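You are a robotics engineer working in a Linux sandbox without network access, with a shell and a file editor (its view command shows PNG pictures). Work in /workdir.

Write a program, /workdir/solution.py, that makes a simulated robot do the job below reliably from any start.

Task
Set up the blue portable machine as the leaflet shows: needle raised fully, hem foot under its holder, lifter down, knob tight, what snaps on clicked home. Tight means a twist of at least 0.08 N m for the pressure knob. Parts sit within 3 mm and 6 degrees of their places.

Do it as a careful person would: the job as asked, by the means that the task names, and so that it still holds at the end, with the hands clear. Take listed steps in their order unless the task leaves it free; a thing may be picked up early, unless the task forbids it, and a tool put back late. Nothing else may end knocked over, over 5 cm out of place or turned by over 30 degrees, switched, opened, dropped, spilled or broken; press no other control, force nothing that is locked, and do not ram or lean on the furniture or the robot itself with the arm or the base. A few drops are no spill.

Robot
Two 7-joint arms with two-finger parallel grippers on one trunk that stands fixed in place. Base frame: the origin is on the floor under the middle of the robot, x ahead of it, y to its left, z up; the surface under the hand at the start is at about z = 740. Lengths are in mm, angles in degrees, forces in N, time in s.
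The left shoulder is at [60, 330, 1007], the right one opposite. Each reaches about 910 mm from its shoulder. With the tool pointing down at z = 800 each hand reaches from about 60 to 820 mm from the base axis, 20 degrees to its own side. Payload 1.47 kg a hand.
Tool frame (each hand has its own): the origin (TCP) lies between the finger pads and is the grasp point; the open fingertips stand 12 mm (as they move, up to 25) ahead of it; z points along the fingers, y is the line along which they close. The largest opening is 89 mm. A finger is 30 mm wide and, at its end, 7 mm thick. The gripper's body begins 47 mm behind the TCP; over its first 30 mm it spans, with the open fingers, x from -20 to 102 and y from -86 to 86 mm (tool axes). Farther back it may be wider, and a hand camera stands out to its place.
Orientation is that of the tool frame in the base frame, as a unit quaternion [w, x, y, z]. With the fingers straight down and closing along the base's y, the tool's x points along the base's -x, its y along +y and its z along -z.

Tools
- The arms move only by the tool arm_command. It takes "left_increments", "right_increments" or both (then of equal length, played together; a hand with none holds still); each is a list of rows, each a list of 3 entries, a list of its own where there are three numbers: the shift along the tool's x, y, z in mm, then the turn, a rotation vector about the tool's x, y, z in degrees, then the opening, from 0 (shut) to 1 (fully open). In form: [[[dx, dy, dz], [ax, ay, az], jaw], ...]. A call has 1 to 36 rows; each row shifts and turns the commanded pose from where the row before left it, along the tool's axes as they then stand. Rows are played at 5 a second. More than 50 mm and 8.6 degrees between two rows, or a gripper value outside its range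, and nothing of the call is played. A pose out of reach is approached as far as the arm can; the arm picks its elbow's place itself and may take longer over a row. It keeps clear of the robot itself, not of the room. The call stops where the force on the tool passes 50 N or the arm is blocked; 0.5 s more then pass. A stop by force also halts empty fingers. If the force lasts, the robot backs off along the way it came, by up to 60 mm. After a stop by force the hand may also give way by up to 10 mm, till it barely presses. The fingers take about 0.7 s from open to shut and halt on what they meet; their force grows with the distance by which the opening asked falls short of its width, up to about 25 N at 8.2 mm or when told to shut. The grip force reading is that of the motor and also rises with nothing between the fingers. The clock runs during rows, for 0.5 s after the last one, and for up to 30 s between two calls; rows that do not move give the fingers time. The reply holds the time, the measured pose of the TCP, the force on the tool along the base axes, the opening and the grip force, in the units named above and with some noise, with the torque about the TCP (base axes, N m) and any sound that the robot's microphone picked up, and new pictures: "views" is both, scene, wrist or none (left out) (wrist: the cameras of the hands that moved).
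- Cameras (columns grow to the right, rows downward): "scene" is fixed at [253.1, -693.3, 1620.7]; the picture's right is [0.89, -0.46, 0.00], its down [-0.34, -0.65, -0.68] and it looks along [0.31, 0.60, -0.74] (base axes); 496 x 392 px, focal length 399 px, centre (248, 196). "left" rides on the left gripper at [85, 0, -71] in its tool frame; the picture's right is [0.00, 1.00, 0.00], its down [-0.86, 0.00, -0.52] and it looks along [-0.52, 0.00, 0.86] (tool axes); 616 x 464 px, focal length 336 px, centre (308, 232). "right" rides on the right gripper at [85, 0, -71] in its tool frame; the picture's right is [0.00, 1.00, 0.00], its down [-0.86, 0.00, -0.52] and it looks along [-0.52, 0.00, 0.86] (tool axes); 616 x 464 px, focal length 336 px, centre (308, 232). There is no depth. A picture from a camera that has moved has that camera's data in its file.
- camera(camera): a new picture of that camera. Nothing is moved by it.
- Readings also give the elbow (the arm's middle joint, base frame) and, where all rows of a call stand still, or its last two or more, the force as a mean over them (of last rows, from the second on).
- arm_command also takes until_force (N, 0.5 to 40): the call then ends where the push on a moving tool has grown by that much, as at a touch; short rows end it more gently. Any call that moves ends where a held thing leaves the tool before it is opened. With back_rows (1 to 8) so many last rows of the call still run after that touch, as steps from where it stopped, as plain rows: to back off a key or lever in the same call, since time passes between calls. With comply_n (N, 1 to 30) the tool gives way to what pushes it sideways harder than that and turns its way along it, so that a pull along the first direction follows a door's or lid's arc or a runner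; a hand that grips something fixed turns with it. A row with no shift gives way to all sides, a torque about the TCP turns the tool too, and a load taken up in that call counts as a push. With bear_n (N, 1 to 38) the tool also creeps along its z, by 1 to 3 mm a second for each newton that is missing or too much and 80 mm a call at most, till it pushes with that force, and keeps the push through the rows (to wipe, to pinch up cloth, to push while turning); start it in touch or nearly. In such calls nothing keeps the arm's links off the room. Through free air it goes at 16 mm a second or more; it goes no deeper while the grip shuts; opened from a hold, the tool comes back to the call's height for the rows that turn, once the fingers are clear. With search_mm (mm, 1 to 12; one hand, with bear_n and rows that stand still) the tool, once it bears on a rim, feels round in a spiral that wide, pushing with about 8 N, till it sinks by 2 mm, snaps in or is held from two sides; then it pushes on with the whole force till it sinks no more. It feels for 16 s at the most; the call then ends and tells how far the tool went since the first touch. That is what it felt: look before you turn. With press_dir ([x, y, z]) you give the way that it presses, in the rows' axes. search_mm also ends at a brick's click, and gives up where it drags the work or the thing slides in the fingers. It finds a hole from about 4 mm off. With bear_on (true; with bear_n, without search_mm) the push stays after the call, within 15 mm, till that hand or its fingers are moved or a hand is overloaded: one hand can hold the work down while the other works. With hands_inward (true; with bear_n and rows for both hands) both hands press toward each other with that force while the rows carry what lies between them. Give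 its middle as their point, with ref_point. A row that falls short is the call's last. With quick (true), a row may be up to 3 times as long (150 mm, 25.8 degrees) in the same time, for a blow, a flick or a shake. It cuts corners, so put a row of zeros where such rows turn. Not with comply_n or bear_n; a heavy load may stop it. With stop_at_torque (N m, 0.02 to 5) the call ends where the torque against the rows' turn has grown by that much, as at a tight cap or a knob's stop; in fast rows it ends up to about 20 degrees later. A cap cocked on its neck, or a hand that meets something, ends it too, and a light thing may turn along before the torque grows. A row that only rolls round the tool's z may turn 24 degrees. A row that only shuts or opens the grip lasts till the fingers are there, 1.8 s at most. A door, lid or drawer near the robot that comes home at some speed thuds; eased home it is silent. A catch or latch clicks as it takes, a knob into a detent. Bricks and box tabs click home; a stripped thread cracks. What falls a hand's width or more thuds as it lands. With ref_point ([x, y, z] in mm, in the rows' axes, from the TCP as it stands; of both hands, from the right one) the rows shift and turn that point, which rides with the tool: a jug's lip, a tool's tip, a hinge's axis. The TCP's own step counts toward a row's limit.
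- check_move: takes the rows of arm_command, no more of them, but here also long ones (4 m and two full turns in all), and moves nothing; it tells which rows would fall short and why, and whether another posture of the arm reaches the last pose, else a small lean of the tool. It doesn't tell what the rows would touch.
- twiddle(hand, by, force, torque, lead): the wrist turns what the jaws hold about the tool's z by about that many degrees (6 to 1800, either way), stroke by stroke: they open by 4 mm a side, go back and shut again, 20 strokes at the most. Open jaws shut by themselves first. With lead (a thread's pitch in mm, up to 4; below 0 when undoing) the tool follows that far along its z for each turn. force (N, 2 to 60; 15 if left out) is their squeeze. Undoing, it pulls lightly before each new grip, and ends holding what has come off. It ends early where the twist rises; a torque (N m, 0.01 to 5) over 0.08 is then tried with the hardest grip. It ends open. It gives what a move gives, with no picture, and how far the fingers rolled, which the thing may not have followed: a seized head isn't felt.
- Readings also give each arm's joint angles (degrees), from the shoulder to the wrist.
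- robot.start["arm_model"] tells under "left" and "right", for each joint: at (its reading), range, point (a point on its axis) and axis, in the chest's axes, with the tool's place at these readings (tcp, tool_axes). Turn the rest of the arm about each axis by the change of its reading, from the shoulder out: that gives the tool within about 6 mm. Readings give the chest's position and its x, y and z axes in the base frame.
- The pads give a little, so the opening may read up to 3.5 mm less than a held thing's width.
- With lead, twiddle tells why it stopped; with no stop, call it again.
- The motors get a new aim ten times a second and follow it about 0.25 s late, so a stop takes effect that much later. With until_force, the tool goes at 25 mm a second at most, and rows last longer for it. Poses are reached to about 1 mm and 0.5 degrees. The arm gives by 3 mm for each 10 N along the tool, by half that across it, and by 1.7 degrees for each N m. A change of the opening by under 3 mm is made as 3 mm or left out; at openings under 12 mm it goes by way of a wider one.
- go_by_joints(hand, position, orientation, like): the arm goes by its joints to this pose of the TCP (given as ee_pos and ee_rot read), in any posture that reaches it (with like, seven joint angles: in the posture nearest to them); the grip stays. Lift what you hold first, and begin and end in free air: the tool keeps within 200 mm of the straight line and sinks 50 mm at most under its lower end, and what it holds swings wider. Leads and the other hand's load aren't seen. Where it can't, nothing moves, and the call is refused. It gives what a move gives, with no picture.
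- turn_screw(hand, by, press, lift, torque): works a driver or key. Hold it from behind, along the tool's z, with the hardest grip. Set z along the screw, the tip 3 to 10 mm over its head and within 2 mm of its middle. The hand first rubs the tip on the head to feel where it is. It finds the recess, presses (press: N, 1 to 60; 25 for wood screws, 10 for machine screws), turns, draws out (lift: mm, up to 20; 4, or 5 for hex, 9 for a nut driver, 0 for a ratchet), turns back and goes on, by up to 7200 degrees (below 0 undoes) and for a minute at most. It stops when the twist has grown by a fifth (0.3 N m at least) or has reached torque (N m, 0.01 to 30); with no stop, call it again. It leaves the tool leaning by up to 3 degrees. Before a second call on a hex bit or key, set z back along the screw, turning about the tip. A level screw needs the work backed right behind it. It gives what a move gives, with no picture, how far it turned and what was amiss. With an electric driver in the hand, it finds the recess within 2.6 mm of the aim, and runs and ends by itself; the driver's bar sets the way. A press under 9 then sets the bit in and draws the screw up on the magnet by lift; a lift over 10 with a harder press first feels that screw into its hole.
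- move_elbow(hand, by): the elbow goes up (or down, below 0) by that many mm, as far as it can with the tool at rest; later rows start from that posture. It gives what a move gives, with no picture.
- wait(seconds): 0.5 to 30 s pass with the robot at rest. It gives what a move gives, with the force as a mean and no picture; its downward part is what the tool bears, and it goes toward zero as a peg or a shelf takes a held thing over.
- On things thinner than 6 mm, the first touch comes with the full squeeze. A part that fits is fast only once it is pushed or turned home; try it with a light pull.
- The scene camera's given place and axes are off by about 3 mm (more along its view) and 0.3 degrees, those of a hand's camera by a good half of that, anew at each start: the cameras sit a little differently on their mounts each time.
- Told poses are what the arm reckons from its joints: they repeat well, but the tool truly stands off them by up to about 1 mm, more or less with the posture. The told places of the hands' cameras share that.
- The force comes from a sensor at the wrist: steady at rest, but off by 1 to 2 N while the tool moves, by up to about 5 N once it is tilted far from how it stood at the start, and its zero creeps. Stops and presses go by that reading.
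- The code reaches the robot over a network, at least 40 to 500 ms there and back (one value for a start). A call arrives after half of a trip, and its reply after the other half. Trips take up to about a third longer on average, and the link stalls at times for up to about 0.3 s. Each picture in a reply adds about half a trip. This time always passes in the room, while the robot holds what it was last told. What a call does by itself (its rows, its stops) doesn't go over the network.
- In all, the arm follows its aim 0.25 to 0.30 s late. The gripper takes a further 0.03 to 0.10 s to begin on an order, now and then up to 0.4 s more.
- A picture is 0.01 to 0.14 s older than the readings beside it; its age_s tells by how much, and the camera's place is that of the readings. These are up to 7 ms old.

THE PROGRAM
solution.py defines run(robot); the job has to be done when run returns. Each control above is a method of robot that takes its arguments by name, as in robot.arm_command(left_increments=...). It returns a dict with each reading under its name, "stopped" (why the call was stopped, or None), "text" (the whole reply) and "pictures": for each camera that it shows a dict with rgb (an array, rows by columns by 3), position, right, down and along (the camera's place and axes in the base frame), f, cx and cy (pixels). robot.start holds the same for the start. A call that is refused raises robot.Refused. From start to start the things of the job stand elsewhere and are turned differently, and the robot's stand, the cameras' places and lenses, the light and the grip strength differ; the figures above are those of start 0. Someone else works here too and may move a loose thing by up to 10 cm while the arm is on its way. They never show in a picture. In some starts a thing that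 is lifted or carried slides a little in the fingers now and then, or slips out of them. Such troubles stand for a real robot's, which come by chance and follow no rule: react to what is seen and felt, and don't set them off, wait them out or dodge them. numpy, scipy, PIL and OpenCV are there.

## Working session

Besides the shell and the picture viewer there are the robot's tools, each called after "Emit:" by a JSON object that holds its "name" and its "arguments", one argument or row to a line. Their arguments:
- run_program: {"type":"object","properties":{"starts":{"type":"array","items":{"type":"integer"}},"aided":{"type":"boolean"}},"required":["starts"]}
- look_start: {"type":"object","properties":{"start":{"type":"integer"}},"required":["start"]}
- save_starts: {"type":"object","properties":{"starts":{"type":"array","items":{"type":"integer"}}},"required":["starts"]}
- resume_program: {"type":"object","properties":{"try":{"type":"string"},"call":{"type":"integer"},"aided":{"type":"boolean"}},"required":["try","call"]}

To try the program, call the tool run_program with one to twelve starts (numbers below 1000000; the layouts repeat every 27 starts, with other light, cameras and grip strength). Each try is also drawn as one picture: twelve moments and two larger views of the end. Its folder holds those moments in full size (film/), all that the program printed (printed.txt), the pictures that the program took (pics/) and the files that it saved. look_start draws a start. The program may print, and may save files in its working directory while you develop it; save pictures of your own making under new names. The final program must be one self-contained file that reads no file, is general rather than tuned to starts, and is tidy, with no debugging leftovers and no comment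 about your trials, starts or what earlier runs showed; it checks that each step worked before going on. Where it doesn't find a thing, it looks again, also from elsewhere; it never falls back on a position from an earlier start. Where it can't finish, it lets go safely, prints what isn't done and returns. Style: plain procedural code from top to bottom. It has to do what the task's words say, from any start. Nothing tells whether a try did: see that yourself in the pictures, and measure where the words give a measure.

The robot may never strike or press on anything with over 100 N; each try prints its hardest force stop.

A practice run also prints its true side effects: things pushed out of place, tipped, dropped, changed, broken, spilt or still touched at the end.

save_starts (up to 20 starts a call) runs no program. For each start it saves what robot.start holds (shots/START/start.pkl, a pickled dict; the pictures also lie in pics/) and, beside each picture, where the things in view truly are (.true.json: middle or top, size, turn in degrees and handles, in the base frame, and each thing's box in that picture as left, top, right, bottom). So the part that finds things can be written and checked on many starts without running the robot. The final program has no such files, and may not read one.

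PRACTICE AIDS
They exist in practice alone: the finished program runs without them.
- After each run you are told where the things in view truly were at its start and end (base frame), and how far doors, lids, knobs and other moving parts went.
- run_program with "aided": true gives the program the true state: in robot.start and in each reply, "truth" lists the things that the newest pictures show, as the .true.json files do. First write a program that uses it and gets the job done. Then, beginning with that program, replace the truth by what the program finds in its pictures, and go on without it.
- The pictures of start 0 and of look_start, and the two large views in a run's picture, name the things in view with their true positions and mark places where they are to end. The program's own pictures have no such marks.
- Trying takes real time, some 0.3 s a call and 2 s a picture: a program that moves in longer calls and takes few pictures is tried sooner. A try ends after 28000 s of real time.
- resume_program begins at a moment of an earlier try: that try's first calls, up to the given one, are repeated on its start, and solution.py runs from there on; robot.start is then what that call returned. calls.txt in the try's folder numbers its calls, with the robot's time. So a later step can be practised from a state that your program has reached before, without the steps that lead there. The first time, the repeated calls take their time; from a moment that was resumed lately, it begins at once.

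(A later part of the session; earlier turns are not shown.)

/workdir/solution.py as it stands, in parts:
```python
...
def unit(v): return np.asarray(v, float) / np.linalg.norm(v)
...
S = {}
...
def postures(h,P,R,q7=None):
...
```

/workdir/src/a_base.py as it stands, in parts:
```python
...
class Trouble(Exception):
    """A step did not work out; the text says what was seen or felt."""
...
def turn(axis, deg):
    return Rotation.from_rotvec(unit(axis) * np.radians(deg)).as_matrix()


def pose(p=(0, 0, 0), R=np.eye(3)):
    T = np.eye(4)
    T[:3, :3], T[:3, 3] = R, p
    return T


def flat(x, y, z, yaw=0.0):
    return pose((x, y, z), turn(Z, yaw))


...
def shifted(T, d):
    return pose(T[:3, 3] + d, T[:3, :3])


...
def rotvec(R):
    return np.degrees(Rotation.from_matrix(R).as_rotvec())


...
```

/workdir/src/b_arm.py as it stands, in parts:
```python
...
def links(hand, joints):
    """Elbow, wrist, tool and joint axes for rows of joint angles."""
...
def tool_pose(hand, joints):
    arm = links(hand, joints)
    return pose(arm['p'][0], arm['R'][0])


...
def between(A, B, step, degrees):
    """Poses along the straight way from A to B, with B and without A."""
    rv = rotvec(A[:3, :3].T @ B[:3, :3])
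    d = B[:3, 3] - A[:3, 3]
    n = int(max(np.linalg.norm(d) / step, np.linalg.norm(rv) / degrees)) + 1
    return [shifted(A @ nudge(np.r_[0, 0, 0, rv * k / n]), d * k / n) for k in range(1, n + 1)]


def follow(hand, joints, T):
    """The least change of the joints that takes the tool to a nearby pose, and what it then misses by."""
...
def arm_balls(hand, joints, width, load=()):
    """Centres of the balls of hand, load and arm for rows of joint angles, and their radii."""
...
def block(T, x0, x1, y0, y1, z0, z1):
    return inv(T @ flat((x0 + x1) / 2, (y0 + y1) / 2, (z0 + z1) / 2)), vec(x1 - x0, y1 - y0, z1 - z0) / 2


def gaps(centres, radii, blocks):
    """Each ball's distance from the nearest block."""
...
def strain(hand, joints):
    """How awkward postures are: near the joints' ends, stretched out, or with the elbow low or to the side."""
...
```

```bash
cd /workdir; cat > src/d_move.py <<'E'

# ---------------------------------------------------------------- moving

def note(reply):
    for hand in HANDS:
        if hand + '_ee_pos' in reply:
            w, x, y, z = reply[hand + '_ee_rot']
            S[hand].update(T=pose(reply[hand + '_ee_pos'], Rotation.from_quat([x, y, z, w]).as_matrix()),
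                           joints=np.array(reply[hand + '_joint angles'], float),
                           force=np.array(reply[hand + '_ft_force'], float),
                           torque=np.array(reply[hand + '_ft_torque'], float),
                           width=float(reply[hand + '_grip_width']))
    S['clicks'] += 'click' in reply['text'].lower()
    return reply


def here(hand):
    return S[hand]['T']


def other(hand):
    return HANDS[hand == 'left']


def play(hand, rows, **options):
    """Play rows of shift and turn with the opening that the hand was last told."""
    rows = [[list(map(float, r[:3])), list(map(float, r[3:])), float(S[hand]['jaw'] / WIDEST)] for r in rows]
    for k in range(0, len(rows), 36):
        reply = note(S['robot'].arm_command(**{hand + '_increments': rows[k:k + 36]}, **options))
        if reply['stopped']:
            break
    return reply


def glide(hand, *way, step=20.0, degrees=6.0, rest=0, **options):
    """Take the tool straight through these poses; step is the length of a row."""
    rows, last = [], here(hand)
    for T in way:
        for P in between(last, T, step, degrees):
            D, last = inv(last) @ P, P
            rows.append(np.r_[D[:3, 3], rotvec(D[:3, :3])])
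    return play(hand, rows + [np.zeros(6)] * rest, **options)


def go(hand, *way, **options):
    """Glide through free air."""
    reply = glide(hand, *way, **options)
    if reply['stopped']:
        raise Trouble(reply['stopped'])


def settle(hand, T):
    """Bring the tool to T within a few tenths of a millimetre."""
    for _ in range(3):
        D = inv(here(hand)) @ T
        if np.linalg.norm(D[:3, 3]) < 0.25 and np.linalg.norm(rotvec(D[:3, :3])) < 0.3:
            return
        go(hand, T, step=8, rest=1)


def jaws(hand, width):
    S[hand]['jaw'] = min(width, WIDEST)
    play(hand, [np.zeros(6)] * 2)
    return S[hand]['width']


def clearances(hand, joints, blocks, width=None, load=None):
    """For rows of joint angles, each ball's distance from the blocks and from the other arm."""
    centres, radii = arm_balls(hand, joints, S[hand]['width'] if width is None else width,
                               S[hand]['load'] if load is None else load)
    theirs, their_radii = arm_balls(other(hand), S[other(hand)]['joints'], S[other(hand)]['width'])
    apart = np.linalg.norm(centres[:, :, None] - theirs[0, 14::2], axis=-1) - their_radii[14::2]
    return np.minimum(gaps(centres, radii, blocks), apart.min(2) - radii - 30)


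def best_posture(hand, way, width=None):
    """The posture at the first pose from which the arm best follows the others, and how awkward that is."""
    start = postures(hand, way[0])
    if not len(start):
        return None, np.inf
    cost = strain(hand, start) + 0.04 * np.abs(start - S[hand]['joints']).sum(1)
    keep = np.argsort(cost)[:120:2]
    start, joints, cost, worst = start[keep], start[keep], cost[keep], 0
    blocks = obstacles()
    for T in [way[0]] + [P for A, B in zip(way, way[1:]) for P in between(A, B, 40, 15)]:
        joints, miss = follow(hand, joints, T)
        centres, radii = arm_balls(hand, joints, 0)
        gap = gaps(centres[:, -5:], radii[-5:], blocks).min(1)
        worst = np.maximum(worst, strain(hand, joints) + 1000 * (miss > 1.5) + 1000 * (gap < 0) + np.maximum(0, 40 - gap))
    k = np.argmin(0.5 * cost + worst)
    return start[k], (0.5 * cost + worst)[k]


def passable(hand, a, b, blocks, need):
    """Whether the arm stays clear while all its joints turn evenly from a to b."""
    joints = np.linspace(a, b, int(np.abs(b - a).max() / 2.5) + 3)
    p = links(hand, joints)['p']
    if np.linalg.norm(p - np.linspace(p[0], p[-1], len(p)), axis=1).max() > 170 or p[:, 2].min() < min(p[0, 2], p[-1, 2]) - 35:
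        return False
    return bool(np.all(clearances(hand, joints, blocks) > need))


def stepping_stones(hand, joints):
    """Postures above and behind this one."""
    T, out = tool_pose(hand, joints), []
    inward = unit((SHOULDER[hand] - T[:3, 3]) * (1, 1, 0))
    for up, back in ((40, 0), (90, 0), (40, 90), (150, 60), (260, 60), (1120 - T[2, 3], 0), (1130 - T[2, 3], 170)):
        q = joints[None]
        for P in between(T, shifted(T, up * Z + back * inward), 40, 15):
            q, miss = follow(hand, q, P)
        if miss[0] < 2 and np.all((q > LOW + 2) & (q < HIGH - 2)):
            out.append(q[0])
    return out


def travel(hand, goal):
    """Go by the joints to a posture, by way of others where the direct way is not clear."""
    now, blocks = S[hand]['joints'], obstacles()
    need = np.minimum(25, clearances(hand, np.array([now, goal]), blocks).min(0) - 3)
    route = [goal]
    if not passable(hand, now, goal, blocks, need):
        stones = [now, goal] + stepping_stones(hand, now) + stepping_stones(hand, goal)
        stones += [best_posture(hand, [rest_pose(hand, roll)])[0] for roll in (90, 180, 270)]
        stones += [(a + b) / 2 for a in stones[2::3] for b in stones[3::3]]
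        routes, done = [(0.0, [0])], set()
        while routes and 1 not in done:
            routes.sort(reverse=True)
            length, path = routes.pop()
            k = path[-1]
            if k not in done and (k == 0 or passable(hand, stones[path[-2]], stones[k], blocks, need)):
                done.add(k)
                routes += [(length + 30 + np.linalg.norm(q - stones[k]), path + [n]) for n, q in enumerate(stones) if n not in done]
        if 1 not in done:
            raise Trouble('no clear way for the %s arm' % hand)
        route = [stones[k] for k in path[1:]]
    for joints in route:
        T = tool_pose(hand, joints)
        x, y, z, w = Rotation.from_matrix(T[:3, :3]).as_quat()
        reply = note(S['robot'].go_by_joints(hand=hand, position=T[:3, 3].tolist(), orientation=[w, x, y, z], like=joints.tolist()))
        if reply['stopped']:
            raise Trouble(reply['stopped'])


def reach(hand, *way):
    """Go to the first pose, in a posture that suits the rest of the way too."""
    joints, cost = best_posture(hand, way)
    if cost > 900:
        raise Trouble('out of the %s arm\'s reach' % hand)
    travel(hand, joints)


def rest_pose(hand, roll=180):
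    return pose((440, 0.95 * SHOULDER[hand][1], 1130), aim(0, 31, roll))

E
cat > src/e_world.py <<'E'

# ---------------------------------------------------------------- the machine and the room
# The machine's frame has its origin on the table under the middle of the bobbin pit, x to the back, y to the left.

BED, TOP = 61.3, 237.0


def obstacles():
    M = S.get('machine')
    if M is None:
        return [block(np.eye(4), 250, 1500, -1500, 1500, 0, 1020), block(np.eye(4), -500, 1500, 560, 900, 0, 2000)]
    boxes = [(-400, 800, -900, 900, -200, 10), (-900, 800, 565, 900, 0, 1500), (400, 800, -900, 900, 0, 1500),
             (-41, 105, -270, 103, 0, 15), (-33, 97, -262, 43, 0, BED), (19, 92, -40, 39, 120, TOP),
             (19, 92, -262, 39, 163, TOP), (8, 92, -262, -173, 0, 163), (24, 86, -290, -262, 155, 217),
             (5, 64, -75, -49, 143, 157), (40, 72, -235, 18, TOP, TOP + S['top']), (42, 64, -8, 12, 70, 120)]
    leaflet = M @ pose((182, 0, 0), turn(Y, 35))
    return [block(M, *b) for b in boxes] + [block(leaflet, 0, 150, 118, 560, 0, 310)]

E
cat > build.py <<'E'
import glob,sys
src=''.join(open(f).read() for f in sorted(glob.glob('/workdir/src/[a-y]_*.py')))
for f in sys.argv[1:]: src+=open(f).read()
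open('/workdir/solution.py','w').write(src)
compile(src,'s','exec')
E
cat > dev.py <<'E'

# ---- development only
np.set_printoptions(precision=2, suppress=True, linewidth=160)
_note = note
NCALL = [-1]
def note(reply):
    r = _note(reply)
    NCALL[0] += 1
    for t in reply.get('truth') or []:
        S.setdefault('truth', []).append(t)
    extra = [l for l in reply['text'].split('\n') if not l.startswith(('left_', 'right_', 'clock', 'chest', 'It is shown', 'truth'))]
    h = S.get('h', 'left')
    if S.get('verbose', 1) and NCALL[0]:
        print('  #%d t%.0f %s' % (NCALL[0], reply['clock'], h[0]), S[h]['T'][:3, 3], 'F', S[h]['force'], 'T', S[h]['torque'], 'w', S[h]['width'], ' | '.join(extra)[:400])
    return r
_play = play
def play(hand, rows, **o):
    S['h'] = hand
    return _play(hand, rows, **o)
_travel = travel
def travel(hand, goal):
    S['h'] = hand
    return _travel(hand, goal)
def start(robot):
    S.update(robot=robot, clicks=0, top=18)
    for h in HANDS:
        S[h] = dict(load=[])
    note(robot.start)
    for h in HANDS:
        S[h]['jaw'] = WIDEST if S[h]['width'] > 80 else S[h]['width']
def snap(h):
    return note(S['robot'].camera(camera=h))
E
cat > x1.py <<'E'
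def run(robot):
    start(robot)
    for h in HANDS:
        reach(h, rest_pose(h))
    S['machine'] = flat(643, 36, 740)
    h = 'left'
    jaws(h, 0)
    for lean, corner, spot in ((0, 0, (480, 90, 740)), (45, -15, (480, 90, 740)), (48, -15, (625, -30, 801.3))):
        R = aim(0, lean)
        T = pose(vec(*spot) - R @ vec(corner, 0, 24.3), R)
        reach(h, shifted(T, 40 * Z), T)
        go(h, shifted(T, 6 * Z), rest=2)
        print('goal', T[:3, 3])
        for d in (0.3, 0.3, -0.3, -0.3, 1, -1):
            go(h, shifted(here(h), vec(d, d, d)), rest=1)
        settle(h, shifted(T, 3 * Z))
        glide(h, shifted(T, -6 * Z), step=1, until_force=3)
        play(h, [np.zeros(6)] * 3)
        for k in range(4):
            glide(h, shifted(here(h), -0.7 * Z), rest=3)
        for k in range(6):
            glide(h, shifted(here(h), 0.7 * Z), rest=3)
        go(h, shifted(T, 40 * Z))
    jaws(h, 30); jaws(h, 34); jaws(h, 36); jaws(h, 10); jaws(h, 6);  jaws(h, 89)
E
python3 build.py dev.py x1.py
```

```text
(no output)
```

Emit:
{"name": "run_program", "arguments": {
  "starts": [0]
}}

```text
start 0: the program ran to its end; ended at 118 s after 82 calls; force stops 0; side effects: none; picture: runs/006_start0/film.png
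truly, at the start (base frame, mm): bobbin case middle [637.0, 330.0, 750.0], turned -69.0 degrees; wound bobbin middle [652.0, 260.0, 750.0], turned -69.0 degrees; bed extension middle [412.0, -81.0, 765.0], turned 164.0 degrees; rolled hem foot middle [566.0, 304.0, 758.0], turned -69.0 degrees; spool felt middle [559.0, -401.0, 754.0], turned -67.0 degrees; cotton reel middle [675.0, -353.0, 765.0], turned -67.0 degrees; spool felt middle [584.0, -461.0, 754.0], turned -67.0 degrees; cotton reel middle [700.0, -413.0, 765.0], turned -67.0 degrees; hook cover middle [853.0, 69.0, 746.0], turned -155.0 degrees; unwound bobbin middle [596.0, 239.0, 750.0], turned -69.0 degrees; pressure knob middle [707.0, 263.0, 752.0], turned -69.0 degrees; spool post middle [730.0, -330.0, 784.0], turned -67.0 degrees; spool cap middle [616.0, -377.0, 751.0], turned -67.0 degrees; spool post middle [749.0, -376.0, 784.0], turned -67.0 degrees; spool cap middle [641.0, -437.0, 751.0], turned -67.0 degrees; balance wheel middle [698.0, -239.0, 926.0], turned to -0.0 degrees (shut 0.0, open 200.0)
truly, at the end (base frame, mm): bobbin case middle [637.0, 330.0, 750.0], turned -69.0 degrees; wound bobbin middle [652.0, 260.0, 750.0], turned -69.0 degrees; bed extension middle [412.0, -81.0, 765.0], turned 164.0 degrees; rolled hem foot middle [566.0, 304.0, 758.0], turned -69.0 degrees; spool felt middle [559.0, -401.0, 754.0], turned -67.0 degrees; cotton reel middle [675.0, -353.0, 765.0], turned -67.0 degrees; spool felt middle [584.0, -461.0, 754.0], turned -67.0 degrees; cotton reel middle [700.0, -413.0, 765.0], turned -67.0 degrees; hook cover middle [853.0, 69.0, 746.0], turned -155.0 degrees; unwound bobbin middle [596.0, 239.0, 750.0], turned -69.0 degrees; pressure knob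 middle [707.0, 263.0, 752.0], turned -69.0 degrees; spool post middle [730.0, -330.0, 784.0], turned -67.0 degrees; spool cap middle [616.0, -377.0, 751.0], turned -67.0 degrees; spool post middle [749.0, -376.0, 784.0], turned -67.0 degrees; spool cap middle [641.0, -437.0, 751.0], turned -67.0 degrees; foot lifter middle [661.0, -26.0, 890.0], turned to 0.3 degrees (shut 0.0, open 50.0)
truly, parts that move: balance wheel turns from 0 (shut) to 200 (open) degrees: -0 at the start, -0 to -0 on the way, -0 at the end; needle rod slides from -1 (shut) to 21 (open) mm: -0 at the start, -0 to -0 on the way, -0 at the end; foot lifter turns from 0 (shut) to 50 (open) degrees: 0.1 at the start, 0.1 to 0.3 on the way, 0.3 at the end
[0.01 0.01 0.02] w 0.0 left joints allow a turn about the tool's z of: [100.0, -290.0]
  #66 t95 l [617.2 -30.2 829.3] F [ 0.8 -0.2  2.1] T [-0.01 -0.02  0.01] w 0.0 left joints allow a turn about the tool's z of: [100.0, -290.0]
  #67 t97 l [617.2 -30.2 829.3] F [ 0.8 -0.3  2.2] T [ 0.   -0.03  0.01] w 0.0 left joints allow a turn about the tool's z of: [100.0, -290.0]
  #68 t98 l [617.2 -30.2 829.3] F [0.  0.3 3.9] T [0.   0.   0.01] w 0.0 left joints allow a turn about the tool's z of: [110.0, -290.0]
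  #69 t100 l [617.2 -30.2 829.2] F [-0.5  0.5  5.3] T [0.02 0.01 0.02] w 0.0 left joints allow a turn about the tool's z of: [110.0, -290.0]
  #70 t101 l [617.2 -30.2 829.3] F [0.  0.3 3.8] T [ 0.01 -0.01  0.01] w 0.0 left joints allow a turn about the tool's z of: [110.0, -290.0]
  #71 t103 l [617.2 -30.2 829.3] F [0.  0.2 3.9] T [ 0.01 -0.01  0.02] w 0.0 left joints allow a turn about the tool's z of: [100.0, -290.0]
  #72 t104 l [617.2 -30.2 829.3] F [ 0.5 -0.1  2.5] T [ 0.   -0.02  0.01] w 0.0 left joints allow a turn about the tool's z of: [100.0, -290.0]
  #73 t106 l [617.2 -30.2 829.3] F [ 0.6 -0.1  0.5] T [ 0.   -0.01  0.01] w 0.0 left joints allow a turn about the tool's z of: [100.0, -290.0]
  #74 t107 l [617.2 -30.3 830.4] F [ 0.4 -0.5 -0.4] T [0.04 0.   0.04] w 0.0 left joints allow a turn about the tool's z of: [100.0, -290.0]
  #75 t109 l [617.1 -30.2 831.2] F [ 0.5 -0.6 -0.3] T [0.06 0.03 0.06] w 0.0 left joints allow a turn about the tool's z of: [100.0, -290.0]
  #76 t110 l [616.2 -29.8 868.1] F [ 0.5 -0.5 -0.8] T [ 0.04 -0.02  0.05] w 0.0 left joints allow a turn about the tool's z of: [100.0, -290.0]
  #77 t112 l [616.4 -29.9 868.3] F [ 0.5 -0.3 -0.6] T [ 0.03 -0.01  0.03] w 30.1 left joints allow a turn about the tool's z of: [100.0, -290.0]
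  #78 t113 l [616.4 -29.9 868.3] F [ 0.6 -0.2 -0.6] T [0.02 0.   0.02] w 34.1 left joints allow a turn about the tool's z of: [100.0, -290.0]
  #79 t114 l [616.4 -29.9 868.3] F [ 0.7 -0.3 -0.7] T [0.02 0.   0.02] w 36.9 left joints allow a turn about the tool's z of: [100.0, -290.0]
  #80 t115 l [616.4 -29.9 868.3] F [ 0.7 -0.2 -0.7] T [0.02 0.   0.02] w 9.9 left joints allow a turn about the tool's z of: [100.0, -290.0]
  #81 t117 l [616.4 -29.9 868.3] F [ 0.7 -0.3 -0.7] T [0.03 0.   0.03] w 6.8 left joints allow a turn about the tool's z of: [100.0, -290.0]
  #82 t118 l [616.4 -29.9 868.3] F [ 0.7 -0.3 -0.6] T [0.03 0.01 0.03] w 88.7 left joints allow a turn about the tool's z of: [100.0, -290.0]
```

```bash
cd /workdir; sed -i "s/'left_', 'right_', 'clock'/'left_', 'right_', 'left joints', 'right joints', 'clock'/" dev.py; sed 's/left joints allow.*//' runs/006_start0/printed.txt | head -72
```

```text
  #1 t4 l [ 440.   313.2 1130.7] F [ 0.1 -0.2  0. ] T [0.03 0.01 0.01] w 88.7 
  #2 t8 r [ 439.7 -313.8 1130.3] F [-0.2  0.2  0. ] T [-0.02 -0.02 -0.02] w 88.7 
  #3 t9 l [ 440.2  313.3 1130.3] F [ 0.4 -0.5  0. ] T [0.06 0.06 0.03] w 0.0 
  #4 t11 l [479.8  90.1 803.4] F [ 0.   0.  -0.5] T [0.01 0.   0.  ] w 0.0 
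  #5 t13 l [479.8  89.9 771.3] F [ 0.2 -0.6 -0.3] T [0.09 0.03 0.  ] w 0.0 
goal [480.   90.  764.3]
  #6 t14 l [480.   89.8 771.4] F [ 0.3 -0.5 -0.3] T [0.07 0.04 0.  ] w 0.0 
  #7 t15 l [480.6  90.8 771.5] F [ 0.1 -0.4 -0.2] T [0.06 0.01 0.  ] w 0.0 
  #8 t16 l [480.6  90.7 771.5] F [ 0.1 -0.5 -0.1] T [0.07 0.01 0.  ] w 0.0 
  #9 t17 l [480.   89.6 771.2] F [ 0.2 -0.4 -0.2] T [0.06 0.04 0.  ] w 0.0 
  #10 t18 l [480.7  90.8 772.4] F [ 0.2 -0.1 -0.3] T [0.02 0.03 0.  ] w 0.0 
  #11 t20 l [479.9  89.4 771.2] F [ 0.1 -0.2 -0.2] T [0.03 0.01 0.  ] w 0.0 
  #12 t21 l [480.5  90.8 767.3] F [-0.1 -0.5 -0.4] T [ 0.07 -0.01  0.  ] w 0.0 
  #13 t22 l [480.2  89.6 767.5] F [-0.2 -0.3 -0.5] T [ 0.05 -0.03  0.  ] w 0.0 
  #14 t23 l [479.5  90.2 767.3] F [-0.1  0.  -0.7] T [ 0.   -0.02  0.  ] w 0.0 
  #15 t25 l [480.2  89.8 764.3] F [-0.1  0.  -0.3] T [ 0.   -0.01  0.  ] w 0.0 
  #16 t26 l [480.3  89.8 764.3] F [-0.3 -0.1 -0.3] T [ 0.   -0.04  0.  ] w 0.0 
  #17 t28 l [480.4  89.8 764.3] F [-0.8  0.3  2.3] T [0.02 0.02 0.  ] w 0.0 
  #18 t29 l [480.4  89.8 764.3] F [-0.8  0.3  2.3] T [ 0.03  0.03 -0.01] w 0.0 
  #19 t30 l [480.4  89.8 764.3] F [-1.9  0.9  4.5] T [ 0.04  0.03 -0.01] w 0.0 
  #20 t32 l [480.4  89.8 764.3] F [-2.8  1.5  6.6] T [0.05 0.07 0.  ] w 0.0 
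  #21 t34 l [480.4  89.8 764.3] F [-1.8  1.1  4.6] T [ 0.03  0.06 -0.01] w 0.0 
  #22 t35 l [480.4  89.7 764.3] F [-1.9  1.   4.6] T [0.04 0.05 0.  ] w 0.0 
  #23 t37 l [480.1  89.9 764.3] F [ 0.2 -0.3  2.6] T [0.03 0.01 0.  ] w 0.0 
  #24 t38 l [479.8  90.  764.3] F [-0.4  0.   0.3] T [ 0.02 -0.01  0.  ] w 0.0 
  #25 t40 l [479.9  89.9 765.1] F [-0.3  0.  -0.1] T [ 0.   -0.05  0.  ] w 0.0 
  #26 t41 l [480.   89.9 765.1] F [-0.2  0.1 -0.2] T [-0.01 -0.04  0.  ] w 0.0 
  #27 t42 l [479.5  90.3 805. ] F [-0.4 -0.3 -0.1] T [ 0.04 -0.05  0.  ] w 0.0 
  #28 t44 l [487.9 -14.3 838.9] F [ 0.1 -0.2 -0.3] T [0.01 0.   0.01] w 0.0 
  #29 t46 l [473.2  90.2 807.6] F [ 0.1 -0.5  0.1] T [0.04 0.02 0.04] w 0.0 
  #30 t47 l [473.2  89.6 774.1] F [ 0.1 -0.1  0. ] T [0.   0.01 0.01] w 0.0 
goal [473.42  90.   767.79]
  #31 t48 l [473.9  90.4 774.5] F [ 0.  -0.1  0. ] T [0.01 0.01 0.01] w 0.0 
  #32 t50 l [473.9  90.3 774.4] F [0. 0. 0.] T [0. 0. 0.] w 0.0 
  #33 t51 l [473.9  90.3 774.4] F [ 0.  -0.1  0. ] T [0.01 0.   0.01] w 0.0 
  #34 t52 l [473.9  90.3 774.4] F [-0.1 -0.1  0. ] T [0.01 0.   0.01] w 0.0 
  #35 t53 l [474.3  91.4 775. ] F [-0.1 -0.1 -0.1] T [ 0.   -0.03  0.  ] w 0.0 
  #36 t54 l [473.2  89.6 774. ] F [ 0.1 -0.3 -0.3] T [ 0.02 -0.01  0.02] w 0.0 
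  #37 t55 l [473.7  90.6 770.7] F [-0.1 -0.3  0.1] T [0.03 0.01 0.03] w 0.0 
  #38 t56 l [473.3  89.8 770.9] F [ 0.2 -0.1 -0.1] T [0.   0.02 0.01] w 0.0 
  #39 t57 l [473.3  89.7 770.9] F [ 0.3 -0.2 -0.3] T [0.01 0.01 0.01] w 0.0 
  #40 t59 l [473.7  90.3 767.7] F [ 0.6 -0.3  0.1] T [0.06 0.05 0.05] w 0.0 
  #41 t60 l [473.7  90.1 767.7] F [ 0.7 -0.4 -0.1] T [0.04 0.07 0.04] w 0.0 
  #42 t62 l [473.8  90.  767.6] F [ 0.5 -0.3  2.5] T [0.05 0.05 0.05] w 0.0 
  #43 t64 l [473.8  90.  767.6] F [ 0.5 -0.3  2.5] T [0.05 0.05 0.05] w 0.0 
  #44 t65 l [473.8  90.  767.6] F [-0.2  0.1  4.7] T [0.06 0.06 0.04] w 0.0 
  #45 t67 l [473.7  90.  767.6] F [-0.8  0.5  6.8] T [0.06 0.07 0.04] w 0.0 
  #46 t68 l [473.8  90.  767.6] F [-0.3  0.1  4.6] T [0.06 0.04 0.05] w 0.0 
  #47 t70 l [473.8  90.  767.6] F [ 0.3 -0.2  2.8] T [0.05 0.05 0.06] w 0.0 
  #48 t71 l [473.8  90.  767.6] F [ 0.3 -0.2  2.8] T [0.05 0.04 0.05] w 0.0 
  #49 t73 l [473.8  90.  767.7] F [ 0.6 -0.6  0.4] T [0.06 0.06 0.05] w 0.0 
  #50 t74 l [473.7  89.9 768.8] F [ 0.3 -0.5  0. ] T [0.05 0.03 0.05] w 0.0 
  #51 t76 l [473.7  89.9 768.8] F [ 0.3 -0.5 -0.1] T [0.05 0.03 0.05] w 0.0 
  #52 t77 l [473.2  90.2 808.3] F [ 0.1 -0.4 -0.3] T [ 0.02 -0.04  0.02] w 0.0 
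  #53 t79 l [616.8 -30.5 868.1] F [ 0.2 -0.2  0.4] T [0.02 0.07 0.01] w 0.0 
  #54 t80 l [617.1 -29.3 835.2] F [ 0.2 -0.6  0.1] T [0.05 0.04 0.07] w 0.0 
goal [616.98 -30.   828.71]
  #55 t82 l [617.1 -29.3 835.4] F [ 0.2 -0.6  0.1] T [0.05 0.04 0.06] w 0.0 
  #56 t83 l [617.6 -28.4 836.1] F [ 0.2 -0.6 -0.1] T [0.05 0.02 0.06] w 0.0 
  #57 t84 l [617.  -29.5 835.2] F [ 0.2 -0.5 -0.3] T [0.04 0.   0.05] w 0.0 
  #58 t85 l [617.  -29.4 835.2] F [ 0.2 -0.5 -0.3] T [ 0.04 -0.01  0.06] w 0.0 
  #59 t86 l [617.5 -28.4 836.2] F [ 0.6 -0.4 -0.4] T [0.04 0.03 0.04] w 0.0 
  #60 t87 l [617.2 -29.4 835.1] F [ 0.5 -0.2 -0.3] T [0.02 0.03 0.02] w 0.0 
  #61 t88 l [616.6 -30.1 832. ] F [ 0.3 -0.4 -0.1] T [0.02 0.03 0.04] w 0.0 
  #62 t89 l [617.1 -29.9 831.2] F [ 0.3 -0.5 -0.1] T [0.04 0.03 0.05] w 0.0 
  #63 t90 l [617.2 -30.1 831.9] F [ 0.5 -0.2 -0.3] T [0.01 0.02 0.03] w 0.0 
  #64 t92 l [617.1 -30.  829.3] F [ 0.4 -0.1  0.4] T [ 0.   -0.01  0.02] w 0.0 
  #65 t94 l [617.1 -30.  829.3] F [ 0.4 -0.1  0. ] T [0.01 0.01 0.02] w 0.0 
  #66 t95 l [617.2 -30.2 829.3] F [ 0.8 -0.2  2.1] T [-0.01 -0.02  0.01] w 0.0 
  #67 t97 l [617.2 -30.2 829.3] F [ 0.8 -0.3  2.2] T [ 0.   -0.03  0.01] w 0.0 
  #68 t98 l [617.2 -30.2 829.3] F [0.  0.3 3.9] T [0.   0.   0.01] w 0.0 
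  #69 t100 l [617.2 -30.2 829.2] F [-0.5  0.5  5.3] T [0.02 0.01 0.02] w 0.0 
```

```bash
cd /workdir; cat > x1.py <<'E'
def run(robot):
    start(robot)
    S['verbose']=0
    for h in HANDS:
        reach(h, rest_pose(h))
    S['machine'] = flat(643, 36, 740)
    h = 'left'
    T=pose((600,40,1050),aim(0,35))
    reach(h,T); play(h,[np.zeros(6)]*3)
    for ax in (Y,Z):
        p0=here(h)[:3,3].copy();c=np.zeros(3)
        for d in [0.15]*14+[-0.15]*14:
            c=c+d*ax
            play(h,[np.r_[here(h)[:3,:3].T@ax*d,0,0,0]])
            print(c,here(h)[:3,3]-p0,S[h]['joints'])
    rng=np.random.default_rng(0)
    for size,step in ((3,5),(3,1),(10,5),(10,1),(30,10)):
        E=[]
        p0=here(h)[:3,3].copy();c=np.zeros(3)
        for k in range(10):
            d=unit(rng.normal(size=3))*size;c=c+d;n=int(np.ceil(size/step))
            play(h,[np.r_[here(h)[:3,:3].T@d/n,0,0,0]]*n+[np.zeros(6)])
            E.append(here(h)[:3,3]-p0-c)
        E=np.array(E);print(size,step,E.mean(0),E.std(0));print(E.T)
E
python3 build.py dev.py x1.py
```

```text
(no output)
```

Emit:
{"name": "run_program", "arguments": {
  "starts": [0]
}}

```text
start 0: the program ran to its end; ended at 145 s after 110 calls; force stops 0; side effects: none; picture: runs/007_start0/film.png
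truly, at the start (base frame, mm): bobbin case middle [637.0, 330.0, 750.0], turned -69.0 degrees; wound bobbin middle [652.0, 260.0, 750.0], turned -69.0 degrees; bed extension middle [412.0, -81.0, 765.0], turned 164.0 degrees; rolled hem foot middle [566.0, 304.0, 758.0], turned -69.0 degrees; spool felt middle [559.0, -401.0, 754.0], turned -67.0 degrees; cotton reel middle [675.0, -353.0, 765.0], turned -67.0 degrees; spool felt middle [584.0, -461.0, 754.0], turned -67.0 degrees; cotton reel middle [700.0, -413.0, 765.0], turned -67.0 degrees; hook cover middle [853.0, 69.0, 746.0], turned -155.0 degrees; unwound bobbin middle [596.0, 239.0, 750.0], turned -69.0 degrees; pressure knob middle [707.0, 263.0, 752.0], turned -69.0 degrees; spool post middle [730.0, -330.0, 784.0], turned -67.0 degrees; spool cap middle [616.0, -377.0, 751.0], turned -67.0 degrees; spool post middle [749.0, -376.0, 784.0], turned -67.0 degrees; spool cap middle [641.0, -437.0, 751.0], turned -67.0 degrees; balance wheel middle [698.0, -239.0, 926.0], turned to -0.0 degrees (shut 0.0, open 200.0)
truly, at the end (base frame, mm): bobbin case middle [637.0, 330.0, 750.0], turned -69.0 degrees; wound bobbin middle [652.0, 260.0, 750.0], turned -69.0 degrees; bed extension middle [412.0, -81.0, 765.0], turned 164.0 degrees; rolled hem foot middle [566.0, 304.0, 758.0], turned -69.0 degrees; spool felt middle [559.0, -401.0, 754.0], turned -67.0 degrees; cotton reel middle [675.0, -353.0, 765.0], turned -67.0 degrees; spool felt middle [584.0, -461.0, 754.0], turned -67.0 degrees; cotton reel middle [700.0, -413.0, 765.0], turned -67.0 degrees; hook cover middle [853.0, 69.0, 746.0], turned -155.0 degrees; unwound bobbin middle [596.0, 239.0, 750.0], turned -69.0 degrees; pressure knob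 middle [707.0, 263.0, 752.0], turned -69.0 degrees; spool post middle [730.0, -330.0, 784.0], turned -67.0 degrees; spool cap middle [616.0, -377.0, 751.0], turned -67.0 degrees; spool post middle [749.0, -376.0, 784.0], turned -67.0 degrees; spool cap middle [641.0, -437.0, 751.0], turned -67.0 degrees; foot lifter middle [661.0, -26.0, 890.0], turned to 0.1 degrees (shut 0.0, open 50.0)
truly, parts that move: balance wheel turns from 0 (shut) to 200 (open) degrees: -0 at the start, -0 to -0 on the way, -0 at the end; foot lifter turns from 0 (shut) to 50 (open) degrees: 0.1 at the start, 0.1 to 0.1 on the way, 0.1 at the end
  1.65] [ 0.4 -0.3  1.8] [ 37.9   6.   -5.5 107.8 -28.   39.2  50.1]
[0.  0.  1.8] [ 0.  -0.1  1.4] [ 37.9   5.9  -5.5 107.9 -28.   39.2  50.2]
[0.   0.   1.95] [ 0.  -0.1  1.4] [ 37.9   5.9  -5.5 107.9 -28.   39.2  50.2]
[0.  0.  2.1] [ 0.2 -0.1  2.4] [ 37.9   5.9  -5.5 107.8 -27.9  39.3  50.1]
[0.   0.   1.95] [ 0.2 -0.1  2.3] [ 37.9   5.9  -5.5 107.8 -27.9  39.3  50.1]
[0.  0.  1.8] [ 0.2 -0.1  2.3] [ 37.9   5.9  -5.5 107.8 -27.9  39.3  50.1]
[0.   0.   1.65] [0.2 0.  1.2] [ 37.9   5.9  -5.5 107.9 -28.   39.2  50.2]
[0.  0.  1.5] [0.2 0.  1.2] [ 37.9   5.9  -5.5 107.9 -28.   39.1  50.2]
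[0.   0.   1.35] [0.2 0.  1.2] [ 37.9   5.9  -5.5 107.9 -28.   39.1  50.2]
[0.  0.  1.2] [0.2 0.  1.2] [ 37.9   5.9  -5.5 107.9 -28.   39.1  50.2]
[0.   0.   1.05] [0.2 0.  1.2] [ 37.9   5.9  -5.5 107.9 -28.   39.1  50.2]
[0.  0.  0.9] [0.2 0.  1.2] [ 37.9   5.9  -5.5 107.9 -28.   39.1  50.2]
[0.   0.   0.75] [0.2 0.  1.2] [ 37.9   5.9  -5.5 107.9 -28.   39.1  50.2]
[0.  0.  0.6] [ 0.1 -0.1  0.3] [ 37.9   5.9  -5.5 108.1 -28.1  39.   50.3]
[0.   0.   0.45] [ 0.1 -0.1  0.3] [ 37.9   5.9  -5.5 108.1 -28.1  39.   50.2]
[0.  0.  0.3] [ 0.1 -0.1  0.3] [ 37.9   5.9  -5.5 108.  -28.1  39.   50.3]
[0.   0.   0.15] [ 0.1 -0.1  0.3] [ 37.9   5.9  -5.5 108.  -28.1  39.   50.2]
[0. 0. 0.] [ 0.1 -0.1  0.3] [ 37.9   5.9  -5.5 108.  -28.1  39.   50.2]
3 5 [-0.09 -0.21 -0.2 ] [0.37 0.16 0.26]
[[ 0.43 -0.15 -0.17 -0.58 -0.55 -0.17  0.43 -0.39 -0.2   0.42]
 [-0.1  -0.25 -0.27 -0.04 -0.59 -0.2  -0.07  0.   -0.24 -0.33]
 [-0.19 -0.14 -0.14 -0.53  0.08 -0.03  0.21 -0.47 -0.67 -0.1 ]]
3 1 [-0.88  0.17 -0.3 ] [0.44 0.25 0.34]
[[-0.4  -0.68 -0.47 -0.68 -1.34 -1.26 -1.45 -0.52 -0.48 -1.55]
 [-0.2   0.06  0.03  0.16  0.28  0.3   0.36 -0.23  0.53  0.46]
 [ 0.06 -0.71 -0.59 -0.73 -0.23 -0.32 -0.69  0.17  0.06 -0.04]]
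10 5 [ 0.32 -0.34 -0.34] [0.26 0.36 0.29]
[[ 0.14  0.48  0.14  0.39  0.46  0.32  0.57 -0.32  0.58  0.45]
 [-0.64 -0.41 -0.13 -0.05 -1.01 -0.22  0.13 -0.21 -0.   -0.86]
 [-0.02  0.06 -0.78 -0.14 -0.73 -0.28 -0.22 -0.23 -0.71 -0.39]]
10 1 [0.51 0.11 0.79] [0.6  0.37 0.51]
[[-0.27 -0.37  0.44  0.27  0.35  0.3   0.65  0.83  1.17  1.77]
 [ 0.3   0.07  0.25  0.53 -0.16 -0.68 -0.22  0.01  0.53  0.5 ]
 [ 0.31  0.02  0.63  0.9   1.23  1.53  1.3   1.35  0.24  0.41]]
30 10 [-0.43 -0.32 -0.18] [0.24 0.28 0.31]
[[-0.62 -0.51 -0.34 -0.01  0.04 -0.5  -0.59 -0.66 -0.44 -0.63]
 [-0.09 -0.1  -0.19 -0.69  0.06 -0.25 -0.07 -0.52 -0.53 -0.78]
 [-0.06  0.33 -0.39  0.2  -0.49 -0.19 -0.78 -0.24 -0.25  0.06]]
```

```bash
cd /workdir; head -60 runs/007_start0/printed.txt
```

```text
[0.   0.15 0.  ] [ 0.   0.  -0.1] [ 37.9   5.9  -5.5 108.1 -28.1  39.   50.3]
[0.  0.3 0. ] [0. 0. 0.] [ 37.9   5.9  -5.5 108.1 -28.1  39.   50.3]
[0.   0.45 0.  ] [ 0.   0.  -0.1] [ 37.9   5.9  -5.5 108.1 -28.1  39.   50.3]
[0.  0.6 0. ] [ 0.   0.  -0.1] [ 37.9   5.9  -5.5 108.1 -28.1  39.   50.3]
[0.   0.75 0.  ] [ 0.   0.  -0.1] [ 37.9   5.9  -5.5 108.1 -28.1  39.   50.3]
[0.  0.9 0. ] [ 0.4  0.8 -0.1] [ 37.8   5.9  -5.5 108.2 -28.1  38.9  50.2]
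[0.   1.05 0.  ] [0.3 0.6 0. ] [ 37.8   5.9  -5.5 108.2 -28.1  38.9  50.2]
[0.  1.2 0. ] [ 0.3  0.6 -0.1] [ 37.8   5.9  -5.5 108.2 -28.1  38.9  50.2]
[0.   1.35 0.  ] [ 0.3  0.6 -0.1] [ 37.8   5.9  -5.5 108.2 -28.1  38.9  50.2]
[0.  1.5 0. ] [ 0.3  0.6 -0.1] [ 37.8   5.9  -5.5 108.2 -28.1  38.9  50.2]
[0.   1.65 0.  ] [ 0.3  0.6 -0.1] [ 37.8   5.9  -5.5 108.2 -28.1  38.9  50.2]
[0.  1.8 0. ] [ 0.3  0.6 -0.1] [ 37.8   5.9  -5.5 108.2 -28.1  38.9  50.2]
[0.   1.95 0.  ] [ 0.3  0.6 -0.1] [ 37.8   5.9  -5.5 108.2 -28.1  38.9  50.2]
[0.  2.1 0. ] [ 0.3  0.6 -0.1] [ 37.8   5.9  -5.5 108.2 -28.1  38.9  50.2]
[0.   1.95 0.  ] [ 0.3  0.6 -0.1] [ 37.8   5.9  -5.5 108.2 -28.1  38.9  50.2]
[0.  1.8 0. ] [ 0.3  0.6 -0.1] [ 37.8   5.9  -5.5 108.2 -28.1  38.9  50.2]
[0.   1.65 0.  ] [ 0.3  0.6 -0.1] [ 37.8   5.9  -5.5 108.2 -28.1  38.9  50.2]
[0.  1.5 0. ] [ 0.3  0.6 -0.1] [ 37.8   5.9  -5.5 108.2 -28.1  38.9  50.2]
[0.   1.35 0.  ] [ 0.3  0.6 -0.1] [ 37.8   5.9  -5.5 108.2 -28.1  38.9  50.2]
[0.  1.2 0. ] [ 0.3  0.6 -0.1] [ 37.8   5.9  -5.5 108.2 -28.1  38.9  50.2]
[0.   1.05 0.  ] [ 0.3  0.6 -0.1] [ 37.8   5.9  -5.5 108.2 -28.1  38.9  50.2]
[0.  0.9 0. ] [ 0.3  0.6 -0.1] [ 37.8   5.9  -5.5 108.2 -28.1  38.9  50.2]
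[0.   0.75 0.  ] [ 0.3  0.6 -0.1] [ 37.8   5.9  -5.5 108.2 -28.1  38.9  50.2]
[0.  0.6 0. ] [-0.2 -0.4 -0.1] [ 37.9   5.9  -5.5 108.1 -28.1  39.   50.3]
[0.   0.45 0.  ] [ 0.   0.  -0.2] [ 37.9   5.9  -5.5 108.2 -28.1  39.   50.3]
[0.  0.3 0. ] [ 0.   0.  -0.2] [ 37.9   5.9  -5.5 108.2 -28.1  39.   50.3]
[0.   0.15 0.  ] [ 0.  -0.1 -0.2] [ 37.9   5.9  -5.5 108.2 -28.1  39.   50.3]
[0. 0. 0.] [ 0.   0.  -0.2] [ 37.9   5.9  -5.5 108.2 -28.1  39.   50.3]
[0.   0.   0.15] [0. 0. 0.] [ 37.9   5.9  -5.5 108.1 -28.1  39.   50.3]
[0.  0.  0.3] [ 0.  -0.1  0. ] [ 37.9   5.9  -5.5 108.2 -28.1  39.   50.3]
[0.   0.   0.45] [0. 0. 0.] [ 37.9   5.9  -5.5 108.2 -28.1  39.   50.3]
[0.  0.  0.6] [-0.1  0.2  0.9] [ 37.9   5.9  -5.5 108.  -28.   39.1  50.2]
[0.   0.   0.75] [-0.1  0.3  0.9] [ 37.9   5.9  -5.5 108.  -28.1  39.1  50.2]
[0.  0.  0.9] [-0.1  0.2  0.9] [ 37.9   5.9  -5.5 108.  -28.   39.1  50.2]
[0.   0.   1.05] [-0.1  0.2  0.9] [ 37.9   5.9  -5.5 108.  -28.   39.1  50.2]
[0.  0.  1.2] [-0.1  0.3  0.9] [ 37.9   5.9  -5.5 108.  -28.1  39.1  50.2]
[0.   0.   1.35] [-0.1  0.2  0.9] [ 37.9   5.9  -5.5 108.  -28.   39.1  50.2]
[0.  0.  1.5] [-0.1  0.2  0.9] [ 37.9   5.9  -5.5 108.  -28.   39.1  50.2]
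[0.   0.   1.65] [ 0.4 -0.3  1.8] [ 37.9   6.   -5.5 107.8 -28.   39.2  50.1]
[0.  0.  1.8] [ 0.  -0.1  1.4] [ 37.9   5.9  -5.5 107.9 -28.   39.2  50.2]
[0.   0.   1.95] [ 0.  -0.1  1.4] [ 37.9   5.9  -5.5 107.9 -28.   39.2  50.2]
[0.  0.  2.1] [ 0.2 -0.1  2.4] [ 37.9   5.9  -5.5 107.8 -27.9  39.3  50.1]
[0.   0.   1.95] [ 0.2 -0.1  2.3] [ 37.9   5.9  -5.5 107.8 -27.9  39.3  50.1]
[0.  0.  1.8] [ 0.2 -0.1  2.3] [ 37.9   5.9  -5.5 107.8 -27.9  39.3  50.1]
[0.   0.   1.65] [0.2 0.  1.2] [ 37.9   5.9  -5.5 107.9 -28.   39.2  50.2]
[0.  0.  1.5] [0.2 0.  1.2] [ 37.9   5.9  -5.5 107.9 -28.   39.1  50.2]
[0.   0.   1.35] [0.2 0.  1.2] [ 37.9   5.9  -5.5 107.9 -28.   39.1  50.2]
[0.  0.  1.2] [0.2 0.  1.2] [ 37.9   5.9  -5.5 107.9 -28.   39.1  50.2]
[0.   0.   1.05] [0.2 0.  1.2] [ 37.9   5.9  -5.5 107.9 -28.   39.1  50.2]
[0.  0.  0.9] [0.2 0.  1.2] [ 37.9   5.9  -5.5 107.9 -28.   39.1  50.2]
[0.   0.   0.75] [0.2 0.  1.2] [ 37.9   5.9  -5.5 107.9 -28.   39.1  50.2]
[0.  0.  0.6] [ 0.1 -0.1  0.3] [ 37.9   5.9  -5.5 108.1 -28.1  39.   50.3]
[0.   0.   0.45] [ 0.1 -0.1  0.3] [ 37.9   5.9  -5.5 108.1 -28.1  39.   50.2]
[0.  0.  0.3] [ 0.1 -0.1  0.3] [ 37.9   5.9  -5.5 108.  -28.1  39.   50.3]
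[0.   0.   0.15] [ 0.1 -0.1  0.3] [ 37.9   5.9  -5.5 108.  -28.1  39.   50.2]
[0. 0. 0.] [ 0.1 -0.1  0.3] [ 37.9   5.9  -5.5 108.  -28.1  39.   50.2]
3 5 [-0.09 -0.21 -0.2 ] [0.37 0.16 0.26]
[[ 0.43 -0.15 -0.17 -0.58 -0.55 -0.17  0.43 -0.39 -0.2   0.42]
 [-0.1  -0.25 -0.27 -0.04 -0.59 -0.2  -0.07  0.   -0.24 -0.33]
 [-0.19 -0.14 -0.14 -0.53  0.08 -0.03  0.21 -0.47 -0.67 -0.1 ]]
```

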